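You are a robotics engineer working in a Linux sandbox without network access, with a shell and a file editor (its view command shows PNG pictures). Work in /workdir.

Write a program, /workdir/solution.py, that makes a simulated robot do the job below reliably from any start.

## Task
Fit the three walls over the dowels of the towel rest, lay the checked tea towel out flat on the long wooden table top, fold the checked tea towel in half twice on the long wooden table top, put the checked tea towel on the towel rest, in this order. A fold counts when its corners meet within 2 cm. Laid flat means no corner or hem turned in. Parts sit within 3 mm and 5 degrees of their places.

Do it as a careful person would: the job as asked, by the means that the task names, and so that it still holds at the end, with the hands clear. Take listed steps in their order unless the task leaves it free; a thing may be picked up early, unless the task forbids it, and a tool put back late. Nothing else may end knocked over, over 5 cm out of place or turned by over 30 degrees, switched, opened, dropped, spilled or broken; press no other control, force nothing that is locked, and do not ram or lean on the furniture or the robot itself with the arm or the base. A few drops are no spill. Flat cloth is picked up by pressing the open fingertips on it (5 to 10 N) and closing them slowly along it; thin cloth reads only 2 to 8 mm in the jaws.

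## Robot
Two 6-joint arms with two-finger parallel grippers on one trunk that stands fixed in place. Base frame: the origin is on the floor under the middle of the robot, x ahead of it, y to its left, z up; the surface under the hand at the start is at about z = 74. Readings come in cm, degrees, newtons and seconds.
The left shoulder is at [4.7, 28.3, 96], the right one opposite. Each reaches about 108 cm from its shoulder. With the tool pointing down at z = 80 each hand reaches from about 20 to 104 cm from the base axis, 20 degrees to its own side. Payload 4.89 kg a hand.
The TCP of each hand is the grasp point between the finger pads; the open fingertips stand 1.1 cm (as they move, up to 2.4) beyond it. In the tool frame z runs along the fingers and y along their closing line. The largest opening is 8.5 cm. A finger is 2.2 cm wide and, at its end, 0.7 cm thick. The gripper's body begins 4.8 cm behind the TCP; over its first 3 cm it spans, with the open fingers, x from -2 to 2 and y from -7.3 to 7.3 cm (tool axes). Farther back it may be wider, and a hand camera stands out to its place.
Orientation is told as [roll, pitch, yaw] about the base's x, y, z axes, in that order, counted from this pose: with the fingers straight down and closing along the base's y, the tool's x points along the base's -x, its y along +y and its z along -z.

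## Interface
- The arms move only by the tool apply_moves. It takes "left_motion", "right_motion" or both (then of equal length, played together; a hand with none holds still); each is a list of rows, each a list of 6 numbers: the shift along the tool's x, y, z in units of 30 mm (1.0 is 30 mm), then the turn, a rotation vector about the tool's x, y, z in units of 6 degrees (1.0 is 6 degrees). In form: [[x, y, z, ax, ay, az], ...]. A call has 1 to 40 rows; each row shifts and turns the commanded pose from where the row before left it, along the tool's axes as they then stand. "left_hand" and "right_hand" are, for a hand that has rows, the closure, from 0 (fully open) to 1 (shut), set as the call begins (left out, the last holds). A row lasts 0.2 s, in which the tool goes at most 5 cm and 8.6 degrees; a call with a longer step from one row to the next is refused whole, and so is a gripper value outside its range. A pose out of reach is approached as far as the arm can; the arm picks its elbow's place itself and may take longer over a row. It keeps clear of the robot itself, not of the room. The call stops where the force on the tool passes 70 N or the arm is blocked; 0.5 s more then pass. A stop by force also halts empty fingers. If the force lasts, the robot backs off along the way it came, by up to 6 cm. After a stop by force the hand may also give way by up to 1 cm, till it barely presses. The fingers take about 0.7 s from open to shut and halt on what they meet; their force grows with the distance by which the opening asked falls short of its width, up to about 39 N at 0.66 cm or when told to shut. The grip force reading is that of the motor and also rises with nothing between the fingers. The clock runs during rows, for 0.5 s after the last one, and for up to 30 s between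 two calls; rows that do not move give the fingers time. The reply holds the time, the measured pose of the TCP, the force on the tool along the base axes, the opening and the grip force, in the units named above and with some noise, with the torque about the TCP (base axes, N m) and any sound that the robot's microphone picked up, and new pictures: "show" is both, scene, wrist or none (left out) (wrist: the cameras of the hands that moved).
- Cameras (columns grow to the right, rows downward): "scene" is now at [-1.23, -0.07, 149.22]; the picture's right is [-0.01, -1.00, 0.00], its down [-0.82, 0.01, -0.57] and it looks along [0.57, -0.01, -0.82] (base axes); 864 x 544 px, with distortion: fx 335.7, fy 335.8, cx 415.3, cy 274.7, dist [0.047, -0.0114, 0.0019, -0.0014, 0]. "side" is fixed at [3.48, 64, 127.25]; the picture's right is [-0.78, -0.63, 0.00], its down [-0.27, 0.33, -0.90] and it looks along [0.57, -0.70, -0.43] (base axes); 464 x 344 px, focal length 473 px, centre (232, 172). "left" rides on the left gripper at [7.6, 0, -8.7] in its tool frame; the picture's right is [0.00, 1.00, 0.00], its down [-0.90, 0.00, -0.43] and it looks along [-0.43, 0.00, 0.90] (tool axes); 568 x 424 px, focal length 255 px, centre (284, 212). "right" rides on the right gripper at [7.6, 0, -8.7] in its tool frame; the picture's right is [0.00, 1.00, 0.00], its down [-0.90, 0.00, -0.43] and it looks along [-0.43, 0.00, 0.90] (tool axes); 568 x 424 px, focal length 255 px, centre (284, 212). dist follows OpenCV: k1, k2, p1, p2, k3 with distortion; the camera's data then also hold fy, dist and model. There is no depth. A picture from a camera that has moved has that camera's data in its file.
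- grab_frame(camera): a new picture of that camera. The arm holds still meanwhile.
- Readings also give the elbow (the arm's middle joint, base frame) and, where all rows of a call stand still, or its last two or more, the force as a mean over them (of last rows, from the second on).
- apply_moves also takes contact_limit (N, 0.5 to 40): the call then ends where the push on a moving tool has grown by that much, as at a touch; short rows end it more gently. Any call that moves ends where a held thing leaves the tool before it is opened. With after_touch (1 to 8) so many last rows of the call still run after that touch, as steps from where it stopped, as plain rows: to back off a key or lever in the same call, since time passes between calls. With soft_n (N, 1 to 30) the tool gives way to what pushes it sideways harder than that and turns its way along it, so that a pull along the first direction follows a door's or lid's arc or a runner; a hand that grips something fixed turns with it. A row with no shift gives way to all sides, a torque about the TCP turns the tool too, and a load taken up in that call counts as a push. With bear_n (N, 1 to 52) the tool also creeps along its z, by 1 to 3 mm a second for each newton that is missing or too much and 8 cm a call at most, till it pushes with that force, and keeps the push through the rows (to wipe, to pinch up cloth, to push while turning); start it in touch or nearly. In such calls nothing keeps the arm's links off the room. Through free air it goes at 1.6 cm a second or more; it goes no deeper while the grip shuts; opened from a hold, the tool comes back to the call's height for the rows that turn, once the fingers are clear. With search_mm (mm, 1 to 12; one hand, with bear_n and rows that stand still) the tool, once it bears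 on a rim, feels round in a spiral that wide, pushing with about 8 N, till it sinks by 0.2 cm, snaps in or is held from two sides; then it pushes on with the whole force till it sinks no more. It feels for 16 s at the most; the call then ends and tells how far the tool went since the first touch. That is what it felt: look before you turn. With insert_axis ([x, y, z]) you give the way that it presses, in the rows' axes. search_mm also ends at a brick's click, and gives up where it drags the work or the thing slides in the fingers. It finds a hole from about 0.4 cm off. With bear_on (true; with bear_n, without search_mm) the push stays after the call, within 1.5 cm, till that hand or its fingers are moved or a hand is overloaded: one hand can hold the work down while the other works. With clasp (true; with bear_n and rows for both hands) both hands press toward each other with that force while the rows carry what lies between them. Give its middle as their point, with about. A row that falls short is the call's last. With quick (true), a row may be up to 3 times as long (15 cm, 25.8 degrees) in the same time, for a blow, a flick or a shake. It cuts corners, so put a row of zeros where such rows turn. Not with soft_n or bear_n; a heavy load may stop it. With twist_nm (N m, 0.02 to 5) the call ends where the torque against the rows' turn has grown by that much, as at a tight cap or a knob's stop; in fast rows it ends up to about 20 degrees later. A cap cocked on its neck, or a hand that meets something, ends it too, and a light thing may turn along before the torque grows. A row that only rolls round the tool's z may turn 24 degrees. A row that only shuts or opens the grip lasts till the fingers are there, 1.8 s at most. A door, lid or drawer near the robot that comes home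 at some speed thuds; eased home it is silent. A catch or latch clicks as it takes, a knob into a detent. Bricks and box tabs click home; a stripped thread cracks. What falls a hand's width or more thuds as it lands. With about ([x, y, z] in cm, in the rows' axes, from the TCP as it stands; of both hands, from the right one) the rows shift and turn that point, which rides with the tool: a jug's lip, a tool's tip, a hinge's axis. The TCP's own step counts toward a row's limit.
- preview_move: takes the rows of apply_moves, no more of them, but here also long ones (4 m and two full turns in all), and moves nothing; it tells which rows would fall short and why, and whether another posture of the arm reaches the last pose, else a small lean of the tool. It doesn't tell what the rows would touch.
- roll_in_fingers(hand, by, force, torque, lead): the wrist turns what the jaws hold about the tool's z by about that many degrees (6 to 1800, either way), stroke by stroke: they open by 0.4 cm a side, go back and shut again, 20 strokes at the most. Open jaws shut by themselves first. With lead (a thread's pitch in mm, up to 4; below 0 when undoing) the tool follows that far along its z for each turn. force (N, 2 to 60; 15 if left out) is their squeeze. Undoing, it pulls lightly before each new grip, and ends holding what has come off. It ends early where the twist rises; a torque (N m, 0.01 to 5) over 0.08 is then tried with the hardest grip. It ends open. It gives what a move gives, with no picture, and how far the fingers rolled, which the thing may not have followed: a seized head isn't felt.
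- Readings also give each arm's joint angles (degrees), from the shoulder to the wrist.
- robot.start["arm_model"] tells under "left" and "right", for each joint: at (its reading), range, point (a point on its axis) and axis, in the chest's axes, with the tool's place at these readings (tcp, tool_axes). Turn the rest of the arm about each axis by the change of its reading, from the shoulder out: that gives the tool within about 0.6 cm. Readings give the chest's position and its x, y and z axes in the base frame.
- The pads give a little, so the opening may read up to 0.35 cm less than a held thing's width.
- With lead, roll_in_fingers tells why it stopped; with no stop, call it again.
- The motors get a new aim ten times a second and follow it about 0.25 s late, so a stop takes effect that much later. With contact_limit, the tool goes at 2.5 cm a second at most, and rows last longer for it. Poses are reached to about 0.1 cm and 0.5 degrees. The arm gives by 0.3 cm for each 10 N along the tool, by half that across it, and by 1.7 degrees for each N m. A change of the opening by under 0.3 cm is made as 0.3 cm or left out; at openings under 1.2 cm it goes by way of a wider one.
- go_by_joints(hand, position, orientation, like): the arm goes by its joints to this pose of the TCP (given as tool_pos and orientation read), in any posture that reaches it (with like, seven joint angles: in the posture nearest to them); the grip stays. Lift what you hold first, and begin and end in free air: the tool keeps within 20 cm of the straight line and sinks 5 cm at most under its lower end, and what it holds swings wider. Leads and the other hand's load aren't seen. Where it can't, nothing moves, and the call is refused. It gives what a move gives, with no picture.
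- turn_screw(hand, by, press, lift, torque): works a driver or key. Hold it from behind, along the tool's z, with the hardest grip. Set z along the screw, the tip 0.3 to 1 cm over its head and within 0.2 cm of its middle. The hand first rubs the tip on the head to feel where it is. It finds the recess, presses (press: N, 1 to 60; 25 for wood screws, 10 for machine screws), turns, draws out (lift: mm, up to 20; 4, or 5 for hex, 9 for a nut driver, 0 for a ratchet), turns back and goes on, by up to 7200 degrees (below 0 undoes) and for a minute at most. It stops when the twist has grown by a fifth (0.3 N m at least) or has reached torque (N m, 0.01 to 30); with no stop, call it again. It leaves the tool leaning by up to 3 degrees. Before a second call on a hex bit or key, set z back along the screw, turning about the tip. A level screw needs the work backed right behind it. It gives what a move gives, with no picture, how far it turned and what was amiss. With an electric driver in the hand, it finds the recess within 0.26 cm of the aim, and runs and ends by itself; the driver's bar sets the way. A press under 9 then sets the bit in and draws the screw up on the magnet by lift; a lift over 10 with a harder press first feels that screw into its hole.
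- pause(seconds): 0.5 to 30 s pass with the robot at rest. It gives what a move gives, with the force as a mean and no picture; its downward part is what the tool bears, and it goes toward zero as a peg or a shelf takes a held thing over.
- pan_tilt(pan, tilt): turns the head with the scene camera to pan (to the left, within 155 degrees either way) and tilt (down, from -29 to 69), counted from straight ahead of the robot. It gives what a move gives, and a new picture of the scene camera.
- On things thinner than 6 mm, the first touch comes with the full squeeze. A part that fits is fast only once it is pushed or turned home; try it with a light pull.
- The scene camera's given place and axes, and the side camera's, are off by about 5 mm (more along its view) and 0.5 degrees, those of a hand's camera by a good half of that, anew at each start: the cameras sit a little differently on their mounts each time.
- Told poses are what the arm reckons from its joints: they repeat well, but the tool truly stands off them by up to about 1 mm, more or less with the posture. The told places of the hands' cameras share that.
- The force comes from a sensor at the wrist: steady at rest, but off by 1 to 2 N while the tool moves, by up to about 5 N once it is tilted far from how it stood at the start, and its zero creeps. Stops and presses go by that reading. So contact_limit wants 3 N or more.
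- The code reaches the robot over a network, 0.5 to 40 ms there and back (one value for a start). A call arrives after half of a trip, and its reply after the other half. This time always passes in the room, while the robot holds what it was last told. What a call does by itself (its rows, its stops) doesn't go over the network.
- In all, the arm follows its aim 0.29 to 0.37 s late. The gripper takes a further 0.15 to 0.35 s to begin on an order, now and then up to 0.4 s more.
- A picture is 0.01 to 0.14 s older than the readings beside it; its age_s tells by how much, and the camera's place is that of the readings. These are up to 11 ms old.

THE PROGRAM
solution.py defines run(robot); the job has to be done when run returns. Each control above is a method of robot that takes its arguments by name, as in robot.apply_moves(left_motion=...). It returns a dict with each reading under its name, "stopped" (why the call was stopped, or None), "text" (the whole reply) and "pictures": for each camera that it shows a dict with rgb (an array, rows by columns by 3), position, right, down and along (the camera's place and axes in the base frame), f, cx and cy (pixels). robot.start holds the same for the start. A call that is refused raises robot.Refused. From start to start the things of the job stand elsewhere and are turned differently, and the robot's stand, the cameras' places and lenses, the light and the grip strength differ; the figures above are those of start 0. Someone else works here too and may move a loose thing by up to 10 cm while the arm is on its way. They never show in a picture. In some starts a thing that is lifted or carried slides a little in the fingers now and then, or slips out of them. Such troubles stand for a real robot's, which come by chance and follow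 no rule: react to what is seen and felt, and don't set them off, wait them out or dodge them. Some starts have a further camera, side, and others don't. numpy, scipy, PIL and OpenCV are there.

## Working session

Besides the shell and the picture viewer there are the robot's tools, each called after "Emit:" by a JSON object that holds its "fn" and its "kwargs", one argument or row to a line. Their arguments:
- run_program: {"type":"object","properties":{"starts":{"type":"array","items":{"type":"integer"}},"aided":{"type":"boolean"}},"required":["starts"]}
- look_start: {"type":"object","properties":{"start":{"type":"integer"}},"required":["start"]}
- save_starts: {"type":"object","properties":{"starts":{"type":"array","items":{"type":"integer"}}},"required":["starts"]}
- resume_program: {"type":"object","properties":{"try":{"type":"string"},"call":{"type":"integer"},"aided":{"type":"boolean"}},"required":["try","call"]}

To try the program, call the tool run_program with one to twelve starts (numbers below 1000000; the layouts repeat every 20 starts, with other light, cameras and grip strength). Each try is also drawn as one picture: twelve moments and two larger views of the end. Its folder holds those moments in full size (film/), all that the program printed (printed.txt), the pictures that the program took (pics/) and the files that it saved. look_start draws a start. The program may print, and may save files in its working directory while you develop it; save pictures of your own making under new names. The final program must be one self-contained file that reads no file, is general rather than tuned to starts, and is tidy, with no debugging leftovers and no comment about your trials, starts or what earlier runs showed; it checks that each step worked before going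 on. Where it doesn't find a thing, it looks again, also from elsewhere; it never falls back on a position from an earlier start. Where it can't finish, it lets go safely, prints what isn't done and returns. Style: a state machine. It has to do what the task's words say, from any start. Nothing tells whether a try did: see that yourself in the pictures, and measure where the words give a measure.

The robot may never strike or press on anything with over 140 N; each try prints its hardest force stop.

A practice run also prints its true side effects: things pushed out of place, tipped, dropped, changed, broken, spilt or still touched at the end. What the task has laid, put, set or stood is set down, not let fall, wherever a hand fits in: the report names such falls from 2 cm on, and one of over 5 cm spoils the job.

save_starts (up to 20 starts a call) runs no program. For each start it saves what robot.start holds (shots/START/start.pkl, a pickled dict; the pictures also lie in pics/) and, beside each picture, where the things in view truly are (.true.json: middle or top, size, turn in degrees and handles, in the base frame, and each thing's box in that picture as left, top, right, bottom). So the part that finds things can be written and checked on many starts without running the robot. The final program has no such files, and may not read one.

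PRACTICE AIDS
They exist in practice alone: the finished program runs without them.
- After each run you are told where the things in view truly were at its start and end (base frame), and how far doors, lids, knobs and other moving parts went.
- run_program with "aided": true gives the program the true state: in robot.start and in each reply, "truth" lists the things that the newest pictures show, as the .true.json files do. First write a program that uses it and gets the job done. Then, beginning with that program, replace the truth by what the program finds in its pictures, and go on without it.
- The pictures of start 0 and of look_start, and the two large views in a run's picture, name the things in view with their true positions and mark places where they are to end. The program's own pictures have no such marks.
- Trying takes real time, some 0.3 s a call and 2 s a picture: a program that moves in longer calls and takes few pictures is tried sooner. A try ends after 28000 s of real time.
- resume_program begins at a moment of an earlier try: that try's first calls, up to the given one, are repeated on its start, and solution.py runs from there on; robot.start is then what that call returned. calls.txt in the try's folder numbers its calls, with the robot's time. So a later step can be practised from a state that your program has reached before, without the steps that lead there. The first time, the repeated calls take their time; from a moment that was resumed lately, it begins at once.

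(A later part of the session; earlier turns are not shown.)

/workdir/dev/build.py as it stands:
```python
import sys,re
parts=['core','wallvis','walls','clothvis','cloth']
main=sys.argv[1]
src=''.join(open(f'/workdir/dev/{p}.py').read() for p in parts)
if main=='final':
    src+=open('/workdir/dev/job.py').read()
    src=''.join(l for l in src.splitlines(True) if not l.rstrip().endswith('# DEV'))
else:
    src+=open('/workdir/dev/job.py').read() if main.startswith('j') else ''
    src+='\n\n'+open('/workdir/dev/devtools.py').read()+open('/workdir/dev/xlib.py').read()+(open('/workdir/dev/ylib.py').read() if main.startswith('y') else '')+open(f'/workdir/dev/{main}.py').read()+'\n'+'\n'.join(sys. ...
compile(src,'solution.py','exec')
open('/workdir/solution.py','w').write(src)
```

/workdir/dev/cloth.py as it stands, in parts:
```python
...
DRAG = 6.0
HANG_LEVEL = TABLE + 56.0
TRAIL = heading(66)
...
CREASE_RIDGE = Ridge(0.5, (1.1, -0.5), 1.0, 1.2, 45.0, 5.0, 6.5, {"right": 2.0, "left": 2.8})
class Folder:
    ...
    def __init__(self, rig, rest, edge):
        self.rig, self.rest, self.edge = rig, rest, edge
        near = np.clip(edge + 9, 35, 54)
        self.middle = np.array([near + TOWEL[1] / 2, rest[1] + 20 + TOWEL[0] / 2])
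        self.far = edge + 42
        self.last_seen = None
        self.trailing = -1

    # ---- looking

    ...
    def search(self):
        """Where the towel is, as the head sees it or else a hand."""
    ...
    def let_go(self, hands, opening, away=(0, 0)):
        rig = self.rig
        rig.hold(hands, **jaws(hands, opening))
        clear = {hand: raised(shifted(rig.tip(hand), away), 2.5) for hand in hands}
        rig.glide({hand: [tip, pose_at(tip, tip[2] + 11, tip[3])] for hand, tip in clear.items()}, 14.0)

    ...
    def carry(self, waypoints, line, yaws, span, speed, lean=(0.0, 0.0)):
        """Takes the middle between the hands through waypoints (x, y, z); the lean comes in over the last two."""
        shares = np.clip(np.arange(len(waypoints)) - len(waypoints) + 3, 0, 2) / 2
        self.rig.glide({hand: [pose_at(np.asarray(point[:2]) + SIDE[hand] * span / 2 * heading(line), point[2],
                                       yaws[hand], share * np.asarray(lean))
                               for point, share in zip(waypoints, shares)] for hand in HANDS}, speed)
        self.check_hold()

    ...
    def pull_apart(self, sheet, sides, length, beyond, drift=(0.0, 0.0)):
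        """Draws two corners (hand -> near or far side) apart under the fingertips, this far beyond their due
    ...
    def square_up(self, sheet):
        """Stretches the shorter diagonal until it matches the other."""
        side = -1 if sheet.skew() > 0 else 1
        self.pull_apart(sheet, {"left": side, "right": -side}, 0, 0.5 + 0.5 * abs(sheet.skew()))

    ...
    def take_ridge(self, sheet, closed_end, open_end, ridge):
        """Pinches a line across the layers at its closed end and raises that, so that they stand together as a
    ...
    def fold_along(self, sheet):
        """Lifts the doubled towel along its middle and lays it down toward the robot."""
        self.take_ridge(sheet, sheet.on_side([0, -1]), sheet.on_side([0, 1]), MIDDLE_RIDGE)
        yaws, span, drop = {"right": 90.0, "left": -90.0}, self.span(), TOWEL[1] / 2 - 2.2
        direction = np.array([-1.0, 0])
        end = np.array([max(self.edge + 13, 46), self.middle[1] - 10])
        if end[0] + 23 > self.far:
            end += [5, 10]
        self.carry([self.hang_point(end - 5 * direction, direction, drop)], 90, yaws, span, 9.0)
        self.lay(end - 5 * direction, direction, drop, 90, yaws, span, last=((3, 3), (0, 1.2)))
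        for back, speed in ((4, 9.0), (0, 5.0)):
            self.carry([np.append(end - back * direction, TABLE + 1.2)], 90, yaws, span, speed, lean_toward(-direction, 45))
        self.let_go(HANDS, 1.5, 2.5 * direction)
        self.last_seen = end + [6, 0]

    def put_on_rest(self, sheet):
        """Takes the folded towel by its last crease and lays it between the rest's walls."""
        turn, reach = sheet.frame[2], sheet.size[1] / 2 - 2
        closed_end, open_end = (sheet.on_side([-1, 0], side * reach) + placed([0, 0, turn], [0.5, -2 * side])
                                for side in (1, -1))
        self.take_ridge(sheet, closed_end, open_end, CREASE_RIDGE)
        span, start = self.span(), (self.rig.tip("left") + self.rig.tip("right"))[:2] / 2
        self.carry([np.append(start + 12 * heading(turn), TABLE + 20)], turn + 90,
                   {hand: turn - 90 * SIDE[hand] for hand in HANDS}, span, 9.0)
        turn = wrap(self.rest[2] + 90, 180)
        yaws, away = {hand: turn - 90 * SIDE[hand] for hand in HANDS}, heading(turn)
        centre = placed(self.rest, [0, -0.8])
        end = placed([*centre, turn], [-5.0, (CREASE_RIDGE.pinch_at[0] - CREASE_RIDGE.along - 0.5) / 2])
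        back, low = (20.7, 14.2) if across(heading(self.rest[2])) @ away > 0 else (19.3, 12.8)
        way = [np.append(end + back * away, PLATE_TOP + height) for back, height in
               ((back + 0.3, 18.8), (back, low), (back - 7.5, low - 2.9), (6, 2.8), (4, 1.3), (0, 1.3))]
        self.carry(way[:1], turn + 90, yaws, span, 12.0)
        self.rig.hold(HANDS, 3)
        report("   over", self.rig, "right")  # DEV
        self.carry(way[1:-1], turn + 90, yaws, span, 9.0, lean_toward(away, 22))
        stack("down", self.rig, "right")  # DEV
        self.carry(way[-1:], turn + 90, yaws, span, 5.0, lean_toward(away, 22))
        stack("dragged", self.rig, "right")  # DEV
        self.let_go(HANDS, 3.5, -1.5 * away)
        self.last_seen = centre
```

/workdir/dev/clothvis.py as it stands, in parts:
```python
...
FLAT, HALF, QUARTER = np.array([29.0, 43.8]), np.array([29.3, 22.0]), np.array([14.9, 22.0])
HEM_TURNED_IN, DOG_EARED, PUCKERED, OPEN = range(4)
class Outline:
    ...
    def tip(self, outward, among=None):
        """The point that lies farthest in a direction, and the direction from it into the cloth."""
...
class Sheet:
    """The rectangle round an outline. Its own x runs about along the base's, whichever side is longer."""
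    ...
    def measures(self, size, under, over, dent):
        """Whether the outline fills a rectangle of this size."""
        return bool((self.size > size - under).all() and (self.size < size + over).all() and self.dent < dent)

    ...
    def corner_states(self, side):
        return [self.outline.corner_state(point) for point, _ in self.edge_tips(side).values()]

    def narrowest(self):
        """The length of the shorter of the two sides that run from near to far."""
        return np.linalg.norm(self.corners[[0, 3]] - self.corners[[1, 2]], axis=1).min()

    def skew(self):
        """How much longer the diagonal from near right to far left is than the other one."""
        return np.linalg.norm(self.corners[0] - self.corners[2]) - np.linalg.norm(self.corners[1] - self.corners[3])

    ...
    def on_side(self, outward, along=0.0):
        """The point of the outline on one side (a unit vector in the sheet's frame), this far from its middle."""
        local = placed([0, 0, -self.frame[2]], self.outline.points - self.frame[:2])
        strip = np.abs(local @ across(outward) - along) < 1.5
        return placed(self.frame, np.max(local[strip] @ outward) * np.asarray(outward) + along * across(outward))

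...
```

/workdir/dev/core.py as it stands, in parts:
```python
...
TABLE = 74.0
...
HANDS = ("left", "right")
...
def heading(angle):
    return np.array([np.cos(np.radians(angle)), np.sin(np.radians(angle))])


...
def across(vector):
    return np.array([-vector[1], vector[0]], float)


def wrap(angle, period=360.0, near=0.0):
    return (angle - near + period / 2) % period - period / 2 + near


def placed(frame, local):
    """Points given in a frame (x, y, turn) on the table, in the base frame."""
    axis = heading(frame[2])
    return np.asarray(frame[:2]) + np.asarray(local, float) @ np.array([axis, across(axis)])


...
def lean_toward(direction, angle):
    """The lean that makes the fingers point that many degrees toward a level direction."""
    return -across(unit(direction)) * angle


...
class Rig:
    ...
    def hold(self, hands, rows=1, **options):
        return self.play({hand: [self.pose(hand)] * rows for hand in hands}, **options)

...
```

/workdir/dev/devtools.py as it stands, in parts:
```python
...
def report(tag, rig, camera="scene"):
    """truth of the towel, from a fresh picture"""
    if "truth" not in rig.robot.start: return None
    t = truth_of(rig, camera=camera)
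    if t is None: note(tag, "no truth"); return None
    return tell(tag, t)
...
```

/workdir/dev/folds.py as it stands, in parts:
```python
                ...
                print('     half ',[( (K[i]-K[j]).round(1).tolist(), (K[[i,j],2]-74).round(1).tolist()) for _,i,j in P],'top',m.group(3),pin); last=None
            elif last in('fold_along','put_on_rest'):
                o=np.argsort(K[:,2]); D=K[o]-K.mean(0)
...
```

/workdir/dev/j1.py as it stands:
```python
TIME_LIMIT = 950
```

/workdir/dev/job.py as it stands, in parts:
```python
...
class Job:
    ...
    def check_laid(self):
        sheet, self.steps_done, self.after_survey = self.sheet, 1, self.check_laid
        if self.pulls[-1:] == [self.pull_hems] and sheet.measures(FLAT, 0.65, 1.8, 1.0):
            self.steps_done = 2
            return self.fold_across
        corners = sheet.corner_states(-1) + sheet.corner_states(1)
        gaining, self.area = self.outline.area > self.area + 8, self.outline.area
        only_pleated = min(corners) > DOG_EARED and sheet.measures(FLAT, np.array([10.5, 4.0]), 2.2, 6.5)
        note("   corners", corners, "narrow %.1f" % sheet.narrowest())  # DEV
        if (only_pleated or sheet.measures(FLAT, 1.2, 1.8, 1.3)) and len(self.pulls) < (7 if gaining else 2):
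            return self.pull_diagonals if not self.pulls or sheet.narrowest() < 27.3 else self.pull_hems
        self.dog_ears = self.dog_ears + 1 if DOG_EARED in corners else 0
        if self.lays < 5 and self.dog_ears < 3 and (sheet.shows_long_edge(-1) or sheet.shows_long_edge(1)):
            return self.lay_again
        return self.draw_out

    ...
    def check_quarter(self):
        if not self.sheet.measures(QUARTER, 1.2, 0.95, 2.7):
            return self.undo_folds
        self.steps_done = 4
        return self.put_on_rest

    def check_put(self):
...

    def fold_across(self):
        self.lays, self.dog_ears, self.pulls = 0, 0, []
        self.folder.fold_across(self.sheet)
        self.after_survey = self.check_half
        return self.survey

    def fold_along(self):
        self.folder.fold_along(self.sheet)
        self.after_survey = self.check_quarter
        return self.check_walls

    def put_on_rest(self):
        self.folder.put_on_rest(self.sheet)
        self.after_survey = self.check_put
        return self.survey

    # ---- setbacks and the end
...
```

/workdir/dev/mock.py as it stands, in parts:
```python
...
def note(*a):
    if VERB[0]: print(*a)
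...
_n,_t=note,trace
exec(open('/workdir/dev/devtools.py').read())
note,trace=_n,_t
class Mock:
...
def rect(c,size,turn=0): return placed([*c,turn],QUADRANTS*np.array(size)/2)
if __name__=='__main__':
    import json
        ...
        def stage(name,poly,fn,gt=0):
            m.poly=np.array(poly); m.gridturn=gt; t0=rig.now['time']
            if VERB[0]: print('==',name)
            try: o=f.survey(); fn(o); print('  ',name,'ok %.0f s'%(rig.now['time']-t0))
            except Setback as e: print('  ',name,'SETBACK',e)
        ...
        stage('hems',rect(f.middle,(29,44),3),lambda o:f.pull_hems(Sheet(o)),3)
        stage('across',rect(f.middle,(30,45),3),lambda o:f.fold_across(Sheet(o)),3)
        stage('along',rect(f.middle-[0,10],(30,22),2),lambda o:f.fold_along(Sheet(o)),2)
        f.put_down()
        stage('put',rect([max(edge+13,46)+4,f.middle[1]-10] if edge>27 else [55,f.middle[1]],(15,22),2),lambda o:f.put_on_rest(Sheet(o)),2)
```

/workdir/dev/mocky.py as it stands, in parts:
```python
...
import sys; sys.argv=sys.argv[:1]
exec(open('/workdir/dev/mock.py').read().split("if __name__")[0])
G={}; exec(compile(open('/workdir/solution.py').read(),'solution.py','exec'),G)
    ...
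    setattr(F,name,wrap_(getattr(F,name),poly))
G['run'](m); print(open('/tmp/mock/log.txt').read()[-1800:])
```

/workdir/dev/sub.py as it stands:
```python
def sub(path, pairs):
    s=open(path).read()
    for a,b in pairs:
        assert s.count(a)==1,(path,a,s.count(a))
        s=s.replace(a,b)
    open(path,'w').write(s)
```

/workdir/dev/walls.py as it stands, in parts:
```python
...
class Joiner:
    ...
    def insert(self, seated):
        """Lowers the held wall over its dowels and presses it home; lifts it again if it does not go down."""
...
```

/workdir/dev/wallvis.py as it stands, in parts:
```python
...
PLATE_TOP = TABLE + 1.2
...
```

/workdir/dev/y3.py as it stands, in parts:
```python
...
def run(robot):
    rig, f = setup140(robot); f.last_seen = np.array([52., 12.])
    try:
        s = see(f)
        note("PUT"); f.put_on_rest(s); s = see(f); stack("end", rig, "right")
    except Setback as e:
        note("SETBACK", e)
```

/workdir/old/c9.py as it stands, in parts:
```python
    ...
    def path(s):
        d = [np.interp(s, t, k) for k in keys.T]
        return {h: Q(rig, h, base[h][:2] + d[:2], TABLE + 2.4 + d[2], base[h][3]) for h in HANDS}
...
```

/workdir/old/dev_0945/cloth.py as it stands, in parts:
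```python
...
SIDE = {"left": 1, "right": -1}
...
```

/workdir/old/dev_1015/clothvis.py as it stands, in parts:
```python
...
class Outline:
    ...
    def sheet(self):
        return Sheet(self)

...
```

Emit:
{"fn": "resume_program", "kwargs": {
  "try": "050_start140",
  "call": 323,
  "aided": true
}}

```text
start 140: the program ran to its end; ended at 624 s after 32 calls; force stops 0; side effects: none; picture: runs/052_start140/film.png
truly, at the start (base frame, cm): towel rest middle [59.5, -20.5, 75.5], turned -85.0 degrees; long wall middle [42.9, -20.7, 75.8], turned -92.0 degrees; short wall middle [38.6, -25.6, 75.8], turned -88.0 degrees; short wall middle [32.8, -13.7, 75.8], turned -99.0 degrees; checked tea towel middle [58.2, 27.0, 76.5], its own corners [[62.2, 36.5, 76.3], [50.5, 26.9, 75.8], [50.6, 21.5, 77.7], [67.2, 25.4, 74.1]], 21% lying open; long wooden table top top [64.0, 10.0, 74.0], turned 90.0 degrees; towel rest top [58.6, -20.6, 75.2], turned -85.0 degrees; descaler box middle [54.5, -48.0, 75.4], turned 0.0 degrees; glove box middle [41.0, -48.0, 75.3], turned 0.0 degrees; scourer box middle [51.5, -56.5, 75.9], turned 0.0 degrees; sponge box middle [64.0, -55.5, 75.8], turned -90.0 degrees; dish soap box middle [39.0, -56.5, 75.5], turned 0.0 degrees; towel rest leaflet middle [86.9, -10.6, 87.3], turned -89.0 degrees
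truly, at the end (base frame, cm): towel rest middle [59.5, -20.5, 75.5], turned -85.0 degrees; long wall middle [70.6, -19.4, 77.0], turned -85.0 degrees; short wall middle [57.3, -5.8, 77.0], turned 5.0 degrees; short wall middle [60.1, -35.3, 77.0], turned 5.0 degrees; checked tea towel middle [58.6, -19.7, 75.6], its own corners [[63.8, -8.1, 75.4], [63.1, -8.0, 75.3], [63.5, -8.2, 76.2], [63.9, -8.1, 76.0]], 27% lying open; long wooden table top top [64.0, 10.0, 74.0], turned 90.0 degrees; towel rest top [58.7, -20.6, 75.2], turned -85.0 degrees; cutlery cup middle [63.5, 67.5, 78.3], turned -90.0 degrees; glass tier middle [49.0, 74.8, 76.1], turned -90.0 degrees
truly, parts that move: brown carton left top flap turns from 90 (shut) to 0 (open) degrees: 0 at the start, 0 to 0 on the way, 0 at the end; brown carton left wall turns from 90 (shut) to 0 (open) degrees: 2 at the start, 2 to 2 on the way, 2 at the end; brown carton left bottom flap turns from 90 (shut) to 0 (open) degrees: 0 at the start, 0 to 0 on the way, 0 at the end
```

```bash
cd /workdir && d=$(ls -d runs/* | tail -1) && cut -c1-230 $d/log.txt && ls $d
```

```text
[ 280|569.0]    seen [[59.2, 23.3, 74.1], [57.9, 23.5, 74.1], [59.1, 23.3, 74.9], [59.5, 23.3, 74.8]] 0.27 75.70 gaps [1.3, 0.4, 0.8, 1.5, 0.8, 1.8]
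[ 280|569.0] sheet [15.15 22.42] dent 0.72 skew -0.15
[ 280|569.0] PUT
[ 341|585.5]    pinched 4.50 () [('right', 0.32, 44.4)]
[ 386|591.0]    tent [[57.2, 16.9, 74.1], [56.2, 17.6, 74.1], [57.2, 17.0, 75.1], [57.5, 16.8, 74.8]] 0.17 90.20 gaps [1.2, 0.5, 0.8, 1.5, 1.0, 1.7]
[ 401|594.4]    squeezed 0.35 44.90
[ 461|605.1]    over [[73.5, -7.5, 82.4], [73.4, -7.4, 82.7], [75.8, -7.4, 83.5], [74.7, -7.3, 82.5]] 0.06 97.50 gaps [0.3, 1.5, 1.2, 2.5, 2.6, 1.3]
[ 491|609.2] down       mean [67.4 -7.8 75.7] dx [-0.5  0.2  0.3  0. ] dy [ 0.   0.   0.  -0.2] z [75.3 75.4 76.  76.1] MAX 1.1 top 79.90 w 0.41 0.32
[ 510|611.1] dragged    mean [63.6 -8.1 75.7] dx [-0.5  0.3  0.3 -0. ] dy [ 0.1  0.   0.  -0.1] z [75.3 75.3 76.  76.2] MAX 1.1 top 79.70 w 0.43 0.32
[ 534|623.7]    seen [[63.8, -8.1, 75.4], [63.1, -8.0, 75.3], [63.5, -8.2, 76.2], [63.9, -8.1, 76.0]] 0.27 76.80 gaps [0.7, 0.5, 0.6, 1.0, 0.9, 1.1]
[ 534|623.7] sheet [15.21 22.43] dent 0.63 skew -0.15
[ 534|623.7] end        mean [63.6 -8.1 75.7] dx [-0.5  0.2  0.3 -0.1] dy [ 0.1  0.   0.  -0.1] z [75.3 75.4 76.  76.2] MAX 1.1 top 76.80 w 8.53 8.48
calls.txt
film
film.png
log.txt
pics
printed.txt
sk_001_survey.png
sk_002_unmoved.png
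sk_003_survey.png
solution.py
trace.txt
```

```bash
cd /workdir
python3 - <<'EOF'
import glob,re
for d in sorted(glob.glob('/workdir/runs/047_*')):
    print('==',d[-3:])
    last='';op='';sh=''
    for l in open(d+'/log.txt'):
        t=re.match(r'\[\s*\d+\|\s*([\d.]+)\]',l)
        if 'STATE' in l and 'survey' not in l and 'check' not in l: last=l.split('STATE')[1].strip()
        m=re.search(r'seen (\[\[.*\]\]) ([\d.]+) ([\d.]+)',l)
        if m: op=m.group(2)+' '+m.group(3)
        m=re.search(r'sheet (\[.*?\]) dent ([\d.]+).*area ([\d.]+)',l)
        if m: sh='%s d%s a%s'%(m.group(1),m.group(2),m.group(3)[:-3])
        if 'corners [' in l: print(' ',t.group(1),last[:9],op,sh,l.split('corners')[1].strip())
EOF
```

```text
== 140
  193.8 fit_wall 0.21 81.40 [19.59 17.74] d5.83 a250 [0, 3, 2, 3] narrow 9.5
  357.4 open_out 0.97 75.90 [29.04 43.54] d1.18 a1232 [3, 3, 3, 3] narrow 27.9
  392.5 pull_diag 0.90 75.60 [27.88 43.63] d2.75 a1143 [3, 3, 3, 3] narrow 28.1
  429.8 pull_hems 0.99 74.60 [29.06 44.  ] d1.02 a1251 [3, 3, 3, 3] narrow 28.6
  864.5 open_out 0.90 75.90 [28.62 42.7 ] d2.66 a1152 [3, 3, 2, 0] narrow 26.1
  915.5 lay_again 0.77 75.20 [22.2  44.31] d0.63 a965 [3, 3, 3, 3] narrow 21.7
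== 142
  208.7 fit_wall 0.27 82.40 [19.89 20.59] d6.87 a330 [1, 0, 0, 2] narrow 9.3
  318.5 double_ov 0.38 77.60 [16.56 44.24] d12.50 a449 [2, 2, 3, 2] narrow 0.6
  483.0 open_out 0.90 76.50 [28.7  42.74] d4.42 a1153 [1, 3, 0, 3] narrow 23.3
  531.6 lay_again 0.82 77.50 [24.82 44.56] d2.67 a1034 [1, 3, 3, 3] narrow 24.5
  580.6 lay_again 0.84 77.60 [25.45 44.44] d2.49 a1074 [1, 3, 3, 0] narrow 24.9
  688.5 double_ov 0.44 76.90 [19.03 41.91] d12.09 a535 [2, 0, 3, 0] narrow 5.5
  822.4 put_towel 0.51 76.80 [18.99 45.15] d8.43 a628 [2, 0, 2, 3] narrow 20.7
== 146
  184.2 fit_wall 0.27 81.50 [20.21 21.05] d6.35 a328 [1, 3, 1, 3] narrow 13.0
  344.7 open_out 0.94 76.00 [28.41 43.27] d2.21 a1189 [3, 1, 3, 3] narrow 26.0
  395.7 lay_again 0.77 77.50 [23.68 44.38] d2.16 a976 [3, 3, 3, 3] narrow 21.0
  427.9 pull_diag 0.86 75.80 [27.79 42.75] d3.00 a1082 [3, 3, 3, 0] narrow 24.9
  479.2 lay_again 0.82 77.20 [24.36 44.45] d1.60 a1039 [3, 3, 3, 3] narrow 21.8
  514.0 pull_diag 0.90 75.50 [27.77 44.3 ] d2.79 a1148 [3, 3, 3, 3] narrow 28.1
  545.2 pull_hems 0.98 74.80 [29.04 44.17] d1.07 a1254 [3, 3, 3, 3] narrow 28.6
  801.5 open_out 0.86 76.40 [28.27 42.21] d6.63 a1107 [1, 3, 2, 3] narrow 21.7
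  852.5 lay_again 0.82 77.60 [24.64 44.44] d1.97 a1048 [1, 3, 3, 3] narrow 24.1
  903.7 lay_again 0.73 77.50 [21.8  44.25] d1.59 a940 [1, 3, 3, 0] narrow 19.8
== 150
  179.5 fit_wall 0.23 80.60 [18.98 19.08] d5.35 a286 [0, 3, 1, 2] narrow 11.6
  333.5 put_towel 0.59 76.30 [21.45 50.15] d12.76 a715 [3, 3, 3, 3] narrow 26.7
  492.2 open_out 0.88 76.90 [27.65 42.36] d2.19 a1120 [3, 3, 3, 3] narrow 26.1
  523.8 pull_diag 0.92 75.00 [28.05 43.77] d2.57 a1161 [3, 3, 3, 3] narrow 28.4
  554.8 pull_hems 0.97 74.70 [28.86 43.95] d1.36 a1240 [3, 3, 3, 3] narrow 28.7
  585.3 pull_hems 0.99 74.70 [28.98 44.13] d1.40 a1253 [3, 3, 3, 3] narrow 28.7
  616.3 pull_hems 0.98 74.70 [28.96 44.03] d1.17 a1251 [3, 3, 3, 3] narrow 28.8
  666.0 lay_again 0.82 77.40 [24.02 44.62] d1.60 a1028 [3, 3, 3, 3] narrow 21.8
  691.0 put_towel 0.92 74.90 [28.04 43.95] d3.26 a1164 [3, 3, 3, 3] narrow 28.1
  720.9 pull_hems 0.96 74.60 [28.48 44.04] d1.47 a1231 [3, 3, 3, 3] narrow 28.4
  750.2 pull_hems 0.98 74.70 [29.01 44.17] d1.03 a1255 [3, 3, 3, 3] narrow 28.4
  779.8 pull_hems 0.99 74.70 [29.01 44.26] d1.03 a1259 [3, 3, 3, 3] narrow 28.4
  829.8 lay_again 0.81 77.30 [24.05 44.4 ] d1.51 a1015 [3, 3, 0, 3] narrow 21.6
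  878.7 lay_again 0.85 77.60 [25.14 44.42] d1.90 a1063 [3, 3, 1, 3] narrow 23.8
  928.1 lay_again 0.72 77.40 [21.92 44.28] d2.24 a918 [0, 3, 1, 3] narrow 18.2
== 153
  170.1 fit_wall 0.24 81.70 [19.2  19.66] d4.82 a293 [0, 0, 0, 0] narrow 12.4
  338.3 open_out 0.90 76.10 [28.28 42.42] d5.59 a1142 [0, 3, 0, 3] narrow 23.6
  388.4 lay_again 0.83 77.10 [24.47 44.26] d1.44 a1044 [3, 3, 3, 3] narrow 21.7
  422.6 pull_diag 0.91 76.60 [28.07 43.47] d2.43 a1158 [1, 3, 3, 3] narrow 25.8
  473.6 lay_again 0.88 76.60 [25.8  44.36] d2.03 a1113 [1, 3, 0, 0] narrow 24.1
  524.4 lay_again 0.75 75.70 [22.22 44.44] d1.65 a966 [1, 3, 3, 3] narrow 20.5
  647.2 double_ov 0.31 78.40 [10.98 39.78] d4.01 a363 [1, 3, 0, 0] narrow 3.5
  812.4 open_out 0.88 76.50 [27.32 42.29] d3.60 a1104 [1, 3, 0, 3] narrow 22.9
  861.4 lay_again 0.76 76.40 [22.56 44.21] d2.27 a964 [1, 3, 3, 3] narrow 21.5
  910.7 lay_again 0.77 75.60 [22.28 44.31] d2.04 a962 [1, 3, 3, 3] narrow 20.5
== 156
  222.1 fit_wall 0.24 81.60 [21.37 18.73] d6.32 a300 [1, 1, 1, 2] narrow 11.1
  395.9 open_out 0.95 75.70 [28.77 43.8 ] d2.68 a1207 [3, 3, 0, 3] narrow 25.2
  415.9 put_towel 0.97 75.30 [28.97 44.13] d1.33 a1245 [3, 3, 3, 3] narrow 27.4
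  447.1 pull_diag 0.91 75.60 [28.27 43.69] d3.36 a1150 [3, 3, 3, 3] narrow 28.2
  478.3 pull_hems 0.97 74.60 [28.75 44.17] d1.28 a1239 [3, 3, 3, 3] narrow 28.5
  507.0 pull_hems 0.98 74.60 [28.81 44.24] d1.17 a1245 [3, 3, 3, 3] narrow 28.4
  556.9 lay_again 0.80 77.30 [23.63 44.64] d1.39 a1016 [1, 3, 3, 3] narrow 21.6
  605.4 lay_again 0.85 77.00 [25.05 44.64] d1.29 a1075 [3, 3, 3, 3] narrow 24.1
  639.7 pull_diag 0.92 75.10 [28.02 44.13] d2.44 a1169 [3, 3, 3, 3] narrow 28.1
```

```bash
cd /workdir && python3 - <<'EOF'
import sys; sys.path.insert(0,'/workdir/dev')
from sub import sub
s=open('/workdir/dev/cloth.py').read()
a=s.index("    def put_on_rest")
s=s[:a]+'''    def move_quarter(self, sheet, goal, level, over_wall=False):
        """Takes the folded towel by its last crease and lays it down with its middle in the frame goal."""
        turn, reach = sheet.frame[2], sheet.size[1] / 2 - 2
        closed_end, open_end = (sheet.on_side([-1, 0], side * reach) + placed([0, 0, turn], [0.5, -2 * side])
                                for side in (1, -1))
        self.take_ridge(sheet, closed_end, open_end, CREASE_RIDGE)
        span, start = self.span(), (self.rig.tip("left") + self.rig.tip("right"))[:2] / 2
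        self.carry([np.append(start + 12 * heading(turn), TABLE + 20)], turn + 90,
                   {hand: turn - 90 * SIDE[hand] for hand in HANDS}, span, 9.0)
        turn = goal[2]
        yaws, away = {hand: turn - 90 * SIDE[hand] for hand in HANDS}, heading(turn)
        end = placed(goal, [-5.0, (CREASE_RIDGE.pinch_at[0] - CREASE_RIDGE.along - 0.5) / 2])
        back, low = (20.7, 14.2) if over_wall else (19.3, 12.8)
        way = [np.append(end + back * away, level + height) for back, height in
               ((back + 0.3, 18.8), (back, low), (back - 7.5, low - 2.9), (6, 2.8), (4, 1.3), (0, 1.3))]
        self.carry(way[:1], turn + 90, yaws, span, 12.0)
        self.rig.hold(HANDS, 3)
        report("   over", self.rig, "right")  # DEV
        self.carry(way[1:-1], turn + 90, yaws, span, 9.0, lean_toward(away, 22))
        self.carry(way[-1:], turn + 90, yaws, span, 5.0, lean_toward(away, 22))
        self.let_go(HANDS, 3.5, -1.5 * away)
        self.last_seen = goal[:2]

    def even_up(self, sheet):
        """Lets the folded towel hang from its crease once more, which brings its layers level."""
        self.move_quarter(sheet, np.append(self.quarter_place + [5, 1], 0), TABLE)

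    def put_on_rest(self, sheet):
        turn = wrap(self.rest[2] + 90, 180)
        self.move_quarter(sheet, np.append(placed(self.rest, [0, -0.8]), turn), PLATE_TOP,
                          over_wall=across(heading(self.rest[2])) @ heading(turn) > 0)
'''
open('/workdir/dev/cloth.py','w').write(s)
sub('/workdir/dev/cloth.py',[
('''        direction = np.array([-1.0, 0])
        end = np.array([max(self.edge + 13, 46), self.middle[1] - 10])
        if end[0] + 23 > self.far:
            end += [5, 10]
''','''        end, direction = self.quarter_place, np.array([-1.0, 0])
'''),
('''        self.far = edge + 42
''','''        self.far = edge + 42
        self.quarter_place = np.array([max(edge + 13, 46), self.middle[1] - 10])
        if self.quarter_place[0] + 23 > self.far:
            self.quarter_place += [5, 10]
'''),
('''        side = -1 if sheet.skew() > 0 else 1
        self.pull_apart(sheet, {"left": side, "right": -side}, 0, 0.5 + 0.5 * abs(sheet.skew()))''',
'''        excess = sheet.skew() - BEST_SKEW
        side = -1 if excess > 0 else 1
        self.pull_apart(sheet, {"left": side, "right": -side}, 0, min(1.3 * abs(excess), 2.6))'''),
('HANG_LEVEL = ','BEST_SKEW = -0.15\nHANG_LEVEL = '),
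])
sub('/workdir/dev/job.py',[
('''        if self.pulls[-1:] == [self.pull_hems] and sheet.measures(FLAT, 0.65, 1.8, 1.0):
            self.steps_done = 2
            return self.fold_across
        corners = sheet.corner_states(-1) + sheet.corner_states(1)
        gaining, self.area = self.outline.area > self.area + 8, self.outline.area
        only_pleated = min(corners) > DOG_EARED and sheet.measures(FLAT, np.array([10.5, 4.0]), 2.2, 6.5)
        note("   corners", corners, "narrow %.1f" % sheet.narrowest())  # DEV
        if (only_pleated or sheet.measures(FLAT, 1.2, 1.8, 1.3)) and len(self.pulls) < (7 if gaining else 2):
            return self.pull_diagonals if not self.pulls or sheet.narrowest() < 27.3 else self.pull_hems
        self.dog_ears = self.dog_ears + 1 if DOG_EARED in corners else 0
        if self.lays < 5 and self.dog_ears < 3 and''','''        corners, smoothed = sheet.corner_states(-1) + sheet.corner_states(1), self.pull_hems in self.pulls
        note("   corners", corners, "narrow %.1f skew %.2f" % (sheet.narrowest(), sheet.skew()))  # DEV
        if smoothed and sheet.measures(FLAT, 0.65, 1.8, 1.55 if min(corners) > DOG_EARED else 1.0):
            if abs(sheet.skew() - BEST_SKEW) > 0.75 and self.pulls.count(self.square_up) < 3:
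                return self.square_up
            self.steps_done = 2
            return self.fold_across
        gaining, self.area = self.outline.area > self.area + 8, self.outline.area
        pleated = (min(corners) > (DOG_EARED if smoothed else HEM_TURNED_IN)
                   and sheet.measures(FLAT, np.array([10.5, 4.0]), 2.2, 6.5))
        nearly_flat = sheet.measures(FLAT, 1.2, 1.8, 1.3)
        if (pleated or nearly_flat) and len(self.pulls) < (8 if gaining else 5 if smoothed else 3):
            return self.pull_diagonals if not self.pulls or (sheet.narrowest() < 27.3 and gaining) else self.pull_hems
        self.dog_ears = self.dog_ears + 1 if DOG_EARED in corners else 0
        if self.lays < 4 and self.dog_ears < 3 and'''),
('''        self.steps_done = 4
        return self.put_on_rest
''','''        return self.put_on_rest if self.steps_done == 4 else self.even_up
'''),
('''    def fold_across(self):
''','''    def square_up(self):
        self.pulls.append(self.square_up)
        self.folder.square_up(self.sheet)
        return self.survey

    def fold_across(self):
'''),
('''        self.after_survey = self.check_quarter
        return self.check_walls
''','''        self.after_survey = self.check_quarter
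        return self.survey

    def even_up(self):
        self.folder.even_up(self.sheet)
        self.steps_done = 4
        return self.check_walls
'''),
])
sub('/workdir/dev/mock.py',[("        stage('across'","        stage('square',rect(f.middle,(29,44),3)+[[0,0],[0,1.5],[0,1.5],[0,0]],lambda o:f.square_up(Sheet(o)),3)\n        stage('across'"),
("        stage('put',rect([max(edge+13,46)+4,f.middle[1]-10] if edge>27 else [55,f.middle[1]],(15,22),2)","        stage('even',rect(f.quarter_place+[6,1],(15,22),2),lambda o:f.even_up(Sheet(o)),2)\n        stage('put',rect(f.quarter_place+[6,1],(15,22),2)"),
("exec(open('/workdir/dev/devtools.py').read())","exec(open('/workdir/dev/devtools.py').read()+open('/workdir/dev/xlib.py').read())")])
sub('/workdir/dev/folds.py',[("last in('fold_along','put_on_rest')","last in('fold_along','put_on_rest','even_up')")])
EOF
echo "TIME_LIMIT = 1000" > dev/j1.py; python3 dev/mock.py 0,10,1,14 2>&1 | tr '\n' ';' | cut -c1-2500; grep -E "sheet" runs/049_start140/log.txt; python3 dev/build.py j1
```

```text
0 edge 27.875 middle [51.67 21.75] rest [ 59.5 -20.5 -85. ];   draw ok 31 s;   diag ok 54 s;   open ok 41 s;   again ok 41 s;   again+ ok 40 s;   diag ok 29 s;   hems ok 26 s;   square ok 16 s;   across ok 29 s;   along ok 42 s;   even ok 39 s;   put ok 43 s;10 edge 49.575 middle [68.8  27.25] rest [ 80.9 -15.   84. ];   draw ok 31 s;   diag ok 54 s;   open ok 37 s;   again ok 39 s;   again+ ok 39 s;   diag ok 29 s;   hems ok 27 s;   square ok 18 s;   across ok 30 s;   along ok 42 s;   even ok 40 s;   put ok 43 s;1 edge 19.175 middle [49.8  26.05] rest [ 50.6 -16.2 -89. ];   draw ok 31 s;   diag ok 54 s;   open ok 39 s;   again ok 40 s;   again+ ok 39 s;   diag ok 29 s;   hems ok 27 s;   square ok 16 s;   across ok 29 s;   along ok 43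 s;   even ok 39 s;   put ok 43 s;14 edge 29.825 middle [53.62 19.25] rest [ 61.4 -23.   99. ];   draw ok 31 s;   diag ok 54 s;   open ok 40 s;   again ok 39 s;   again+ ok 40 s;   diag ok 29 s;   hems ok 26 s;   square ok 16 s;   across ok 29 s;   along ok 41 s;   even ok 39 s;   put ok 43 s;
[   5|431.3] sheet [28.91 43.99] dent 1.03 skew 1.63
[  75|452.2] sheet [29.18 44.21] dent 0.69 skew 0.78
[ 149|474.3] sheet [29.34 44.37] dent 0.63 skew 0.21
[ 348|513.1] sheet [29.9  22.22] dent 0.65 skew -0.18
[ 771|579.3] sheet [15.54 22.05] dent 0.93 skew 0.10
```

```bash
cd /workdir && cat > dev/mockj.py <<'EOF'
"""runs the built solution.py's state machine on the mock (walls stubbed), with a painted towel that follows the steps"""
import sys; sys.argv=sys.argv[:1]
exec(open('/workdir/dev/mock.py').read().split("if __name__")[0])
G={}; exec(compile(open('/workdir/solution.py').read(),'solution.py','exec'),G)
m=Mock(0); m.poly=rect((52,20),(24,44),2); m.gridturn=2
J=G['Joiner']; F=G['Folder']
def find_rest(s): s.frame=np.array([59.5,-20.5,-85.]); s.edge=28.
def inspect(s): s.fitted=list(G['SEATS'])
J.find_rest,J.inspect,J.calibrate_camera=find_rest,inspect,lambda s,h:None
flat=rect((52,20),(29,44),2)
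for name,poly in (('lay_again',rect((52,20),(24,44),2)),('pull_diagonals',rect((52,20),(27.9,43.5),2)),('pull_hems',flat+[[0,0],[0,1.2],[0,1.2],[0,0]]),('square_up',flat),('fold_across',rect((52,12),(29.4,22),2)),('fold_along',rect((53,12),(15,22),2)),('even_up',rect((53,12),(15,22),2)),('put_on_rest',rect((59,-20),(15,22),2))):
    def wrap_(fn,poly):
        def g(self,*a): fn(self,*a); m.poly=poly
        return g
    setattr(F,name,wrap_(getattr(F,name),poly))
G['run'](m)
import os
if os.path.exists('/tmp/mock/log.txt'): print(' '.join(l.split(']',1)[1].strip().replace('STATE ','') for l in open('/tmp/mock/log.txt') if any(k in l for k in ('STATE','SETBACK','corners','Error'))))
EOF
python3 dev/mockj.py; tail -3 solution.py
```

```text
Not done: laying the towel flat, the first fold, the second fold, putting the towel on the rest
locate_rest calibrate locate_rest calibrate locate_rest check_walls survey check_laid corners [3, 3, 3, 2] narrow 23.7 skew -0.05 pull_diagonals survey check_laid corners [3, 2, 0, 3] narrow 26.6 skew 0.14 lay_again survey check_laid corners [3, 3, 3, 2] narrow 23.5 skew -0.13 pull_diagonals survey check_laid corners [3, 2, 0, 3] narrow 26.7 skew 0.02 lay_again survey check_laid corners [3, 3, 3, 2] narrow 23.5 skew -0.13 pull_diagonals survey check_laid corners [3, 2, 0, 3] narrow 26.7 skew 0.02 lay_again survey check_laid corners [3, 3, 3, 2] narrow 23.5 skew -0.13 pull_diagonals survey check_laid corners [3, 2, 0, 3] narrow 26.7 skew 0.02 lay_again survey check_laid corners [3, 3, 3, 2] narrow 23.5 skew -0.13 pull_diagonals survey check_laid corners [3, 2, 0, 3] narrow 26.7 skew 0.02 draw_out survey double_over survey check_laid corners [3, 2, 0, 3] narrow 26.5 skew -0.12 lay_again survey check_laid corners [3, 3, 3, 2] narrow 23.5 skew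 -0.13 pull_diagonals survey check_laid corners [3, 2, 0, 3] narrow 26.7 skew 0.02 lay_again survey check_laid corners [3, 3, 3, 2] narrow 23.5 skew -0.13 pull_diagonals survey check_laid corners [3, 2, 0, 3] narrow 26.7 skew 0.02 lay_again survey check_laid corners [3, 3, 3, 2] narrow 23.5 skew -0.13 pull_diagonals survey check_laid corners [3, 2, 0, 3] narrow 26.7 skew 0.02 lay_again survey check_laid corners [3, 3, 3, 2] narrow 23.5 skew -0.13 pull_diagonals survey check_laid corners [3, 2, 0, 3] narrow 26.7 skew 0.02 draw_out survey double_over survey check_laid corners [3, 2, 0, 3] narrow 26.5 skew -0.12 lay_again survey check_laid corners [3, 3, 3, 2] narrow 23.5 skew -0.13 pull_diagonals survey check_laid corners [3, 2, 0, 3] narrow 26.7 skew 0.02 lay_again survey check_laid corners [3, 3, 3, 2] narrow 23.5 skew -0.13 pull_diagonals survey check_laid corners [3, 2, 0, 3] narrow 26.7 skew 0.02 lay_again survey check_laid corners [3, 3, 3, 2] narrow 23.5 skew -0.13 pull_diagonals survey check_laid corners [3, 2, 0, 3] narrow 26.7 skew 0.02 lay_again survey check_laid corners [3, 3, 3, 2] narrow 23.5 skew -0.13 pull_diagonals give_up clear_hands
TIME_LIMIT = 1000
```

```bash
cd /workdir && sed -i 's/rect((52,20),(27.9,43.5),2)/flat/' dev/mockj.py && python3 dev/mockj.py
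```

```text
The job is done.
locate_rest calibrate locate_rest calibrate locate_rest check_walls survey check_laid corners [3, 3, 3, 2] narrow 23.7 skew -0.05 pull_diagonals survey check_laid corners [3, 3, 3, 2] narrow 28.7 skew 0.38 pull_hems survey check_laid corners [3, 3, 2, 3] narrow 28.8 skew 2.07 square_up survey check_laid corners [3, 3, 3, 2] narrow 28.7 skew 0.07 fold_across survey check_half fold_along survey check_quarter even_up check_walls survey check_quarter put_on_rest survey check_put check_walls clear_hands
```

```bash
cd /workdir && cp -r dev old/dev_1850
```

```text
(no output)
```

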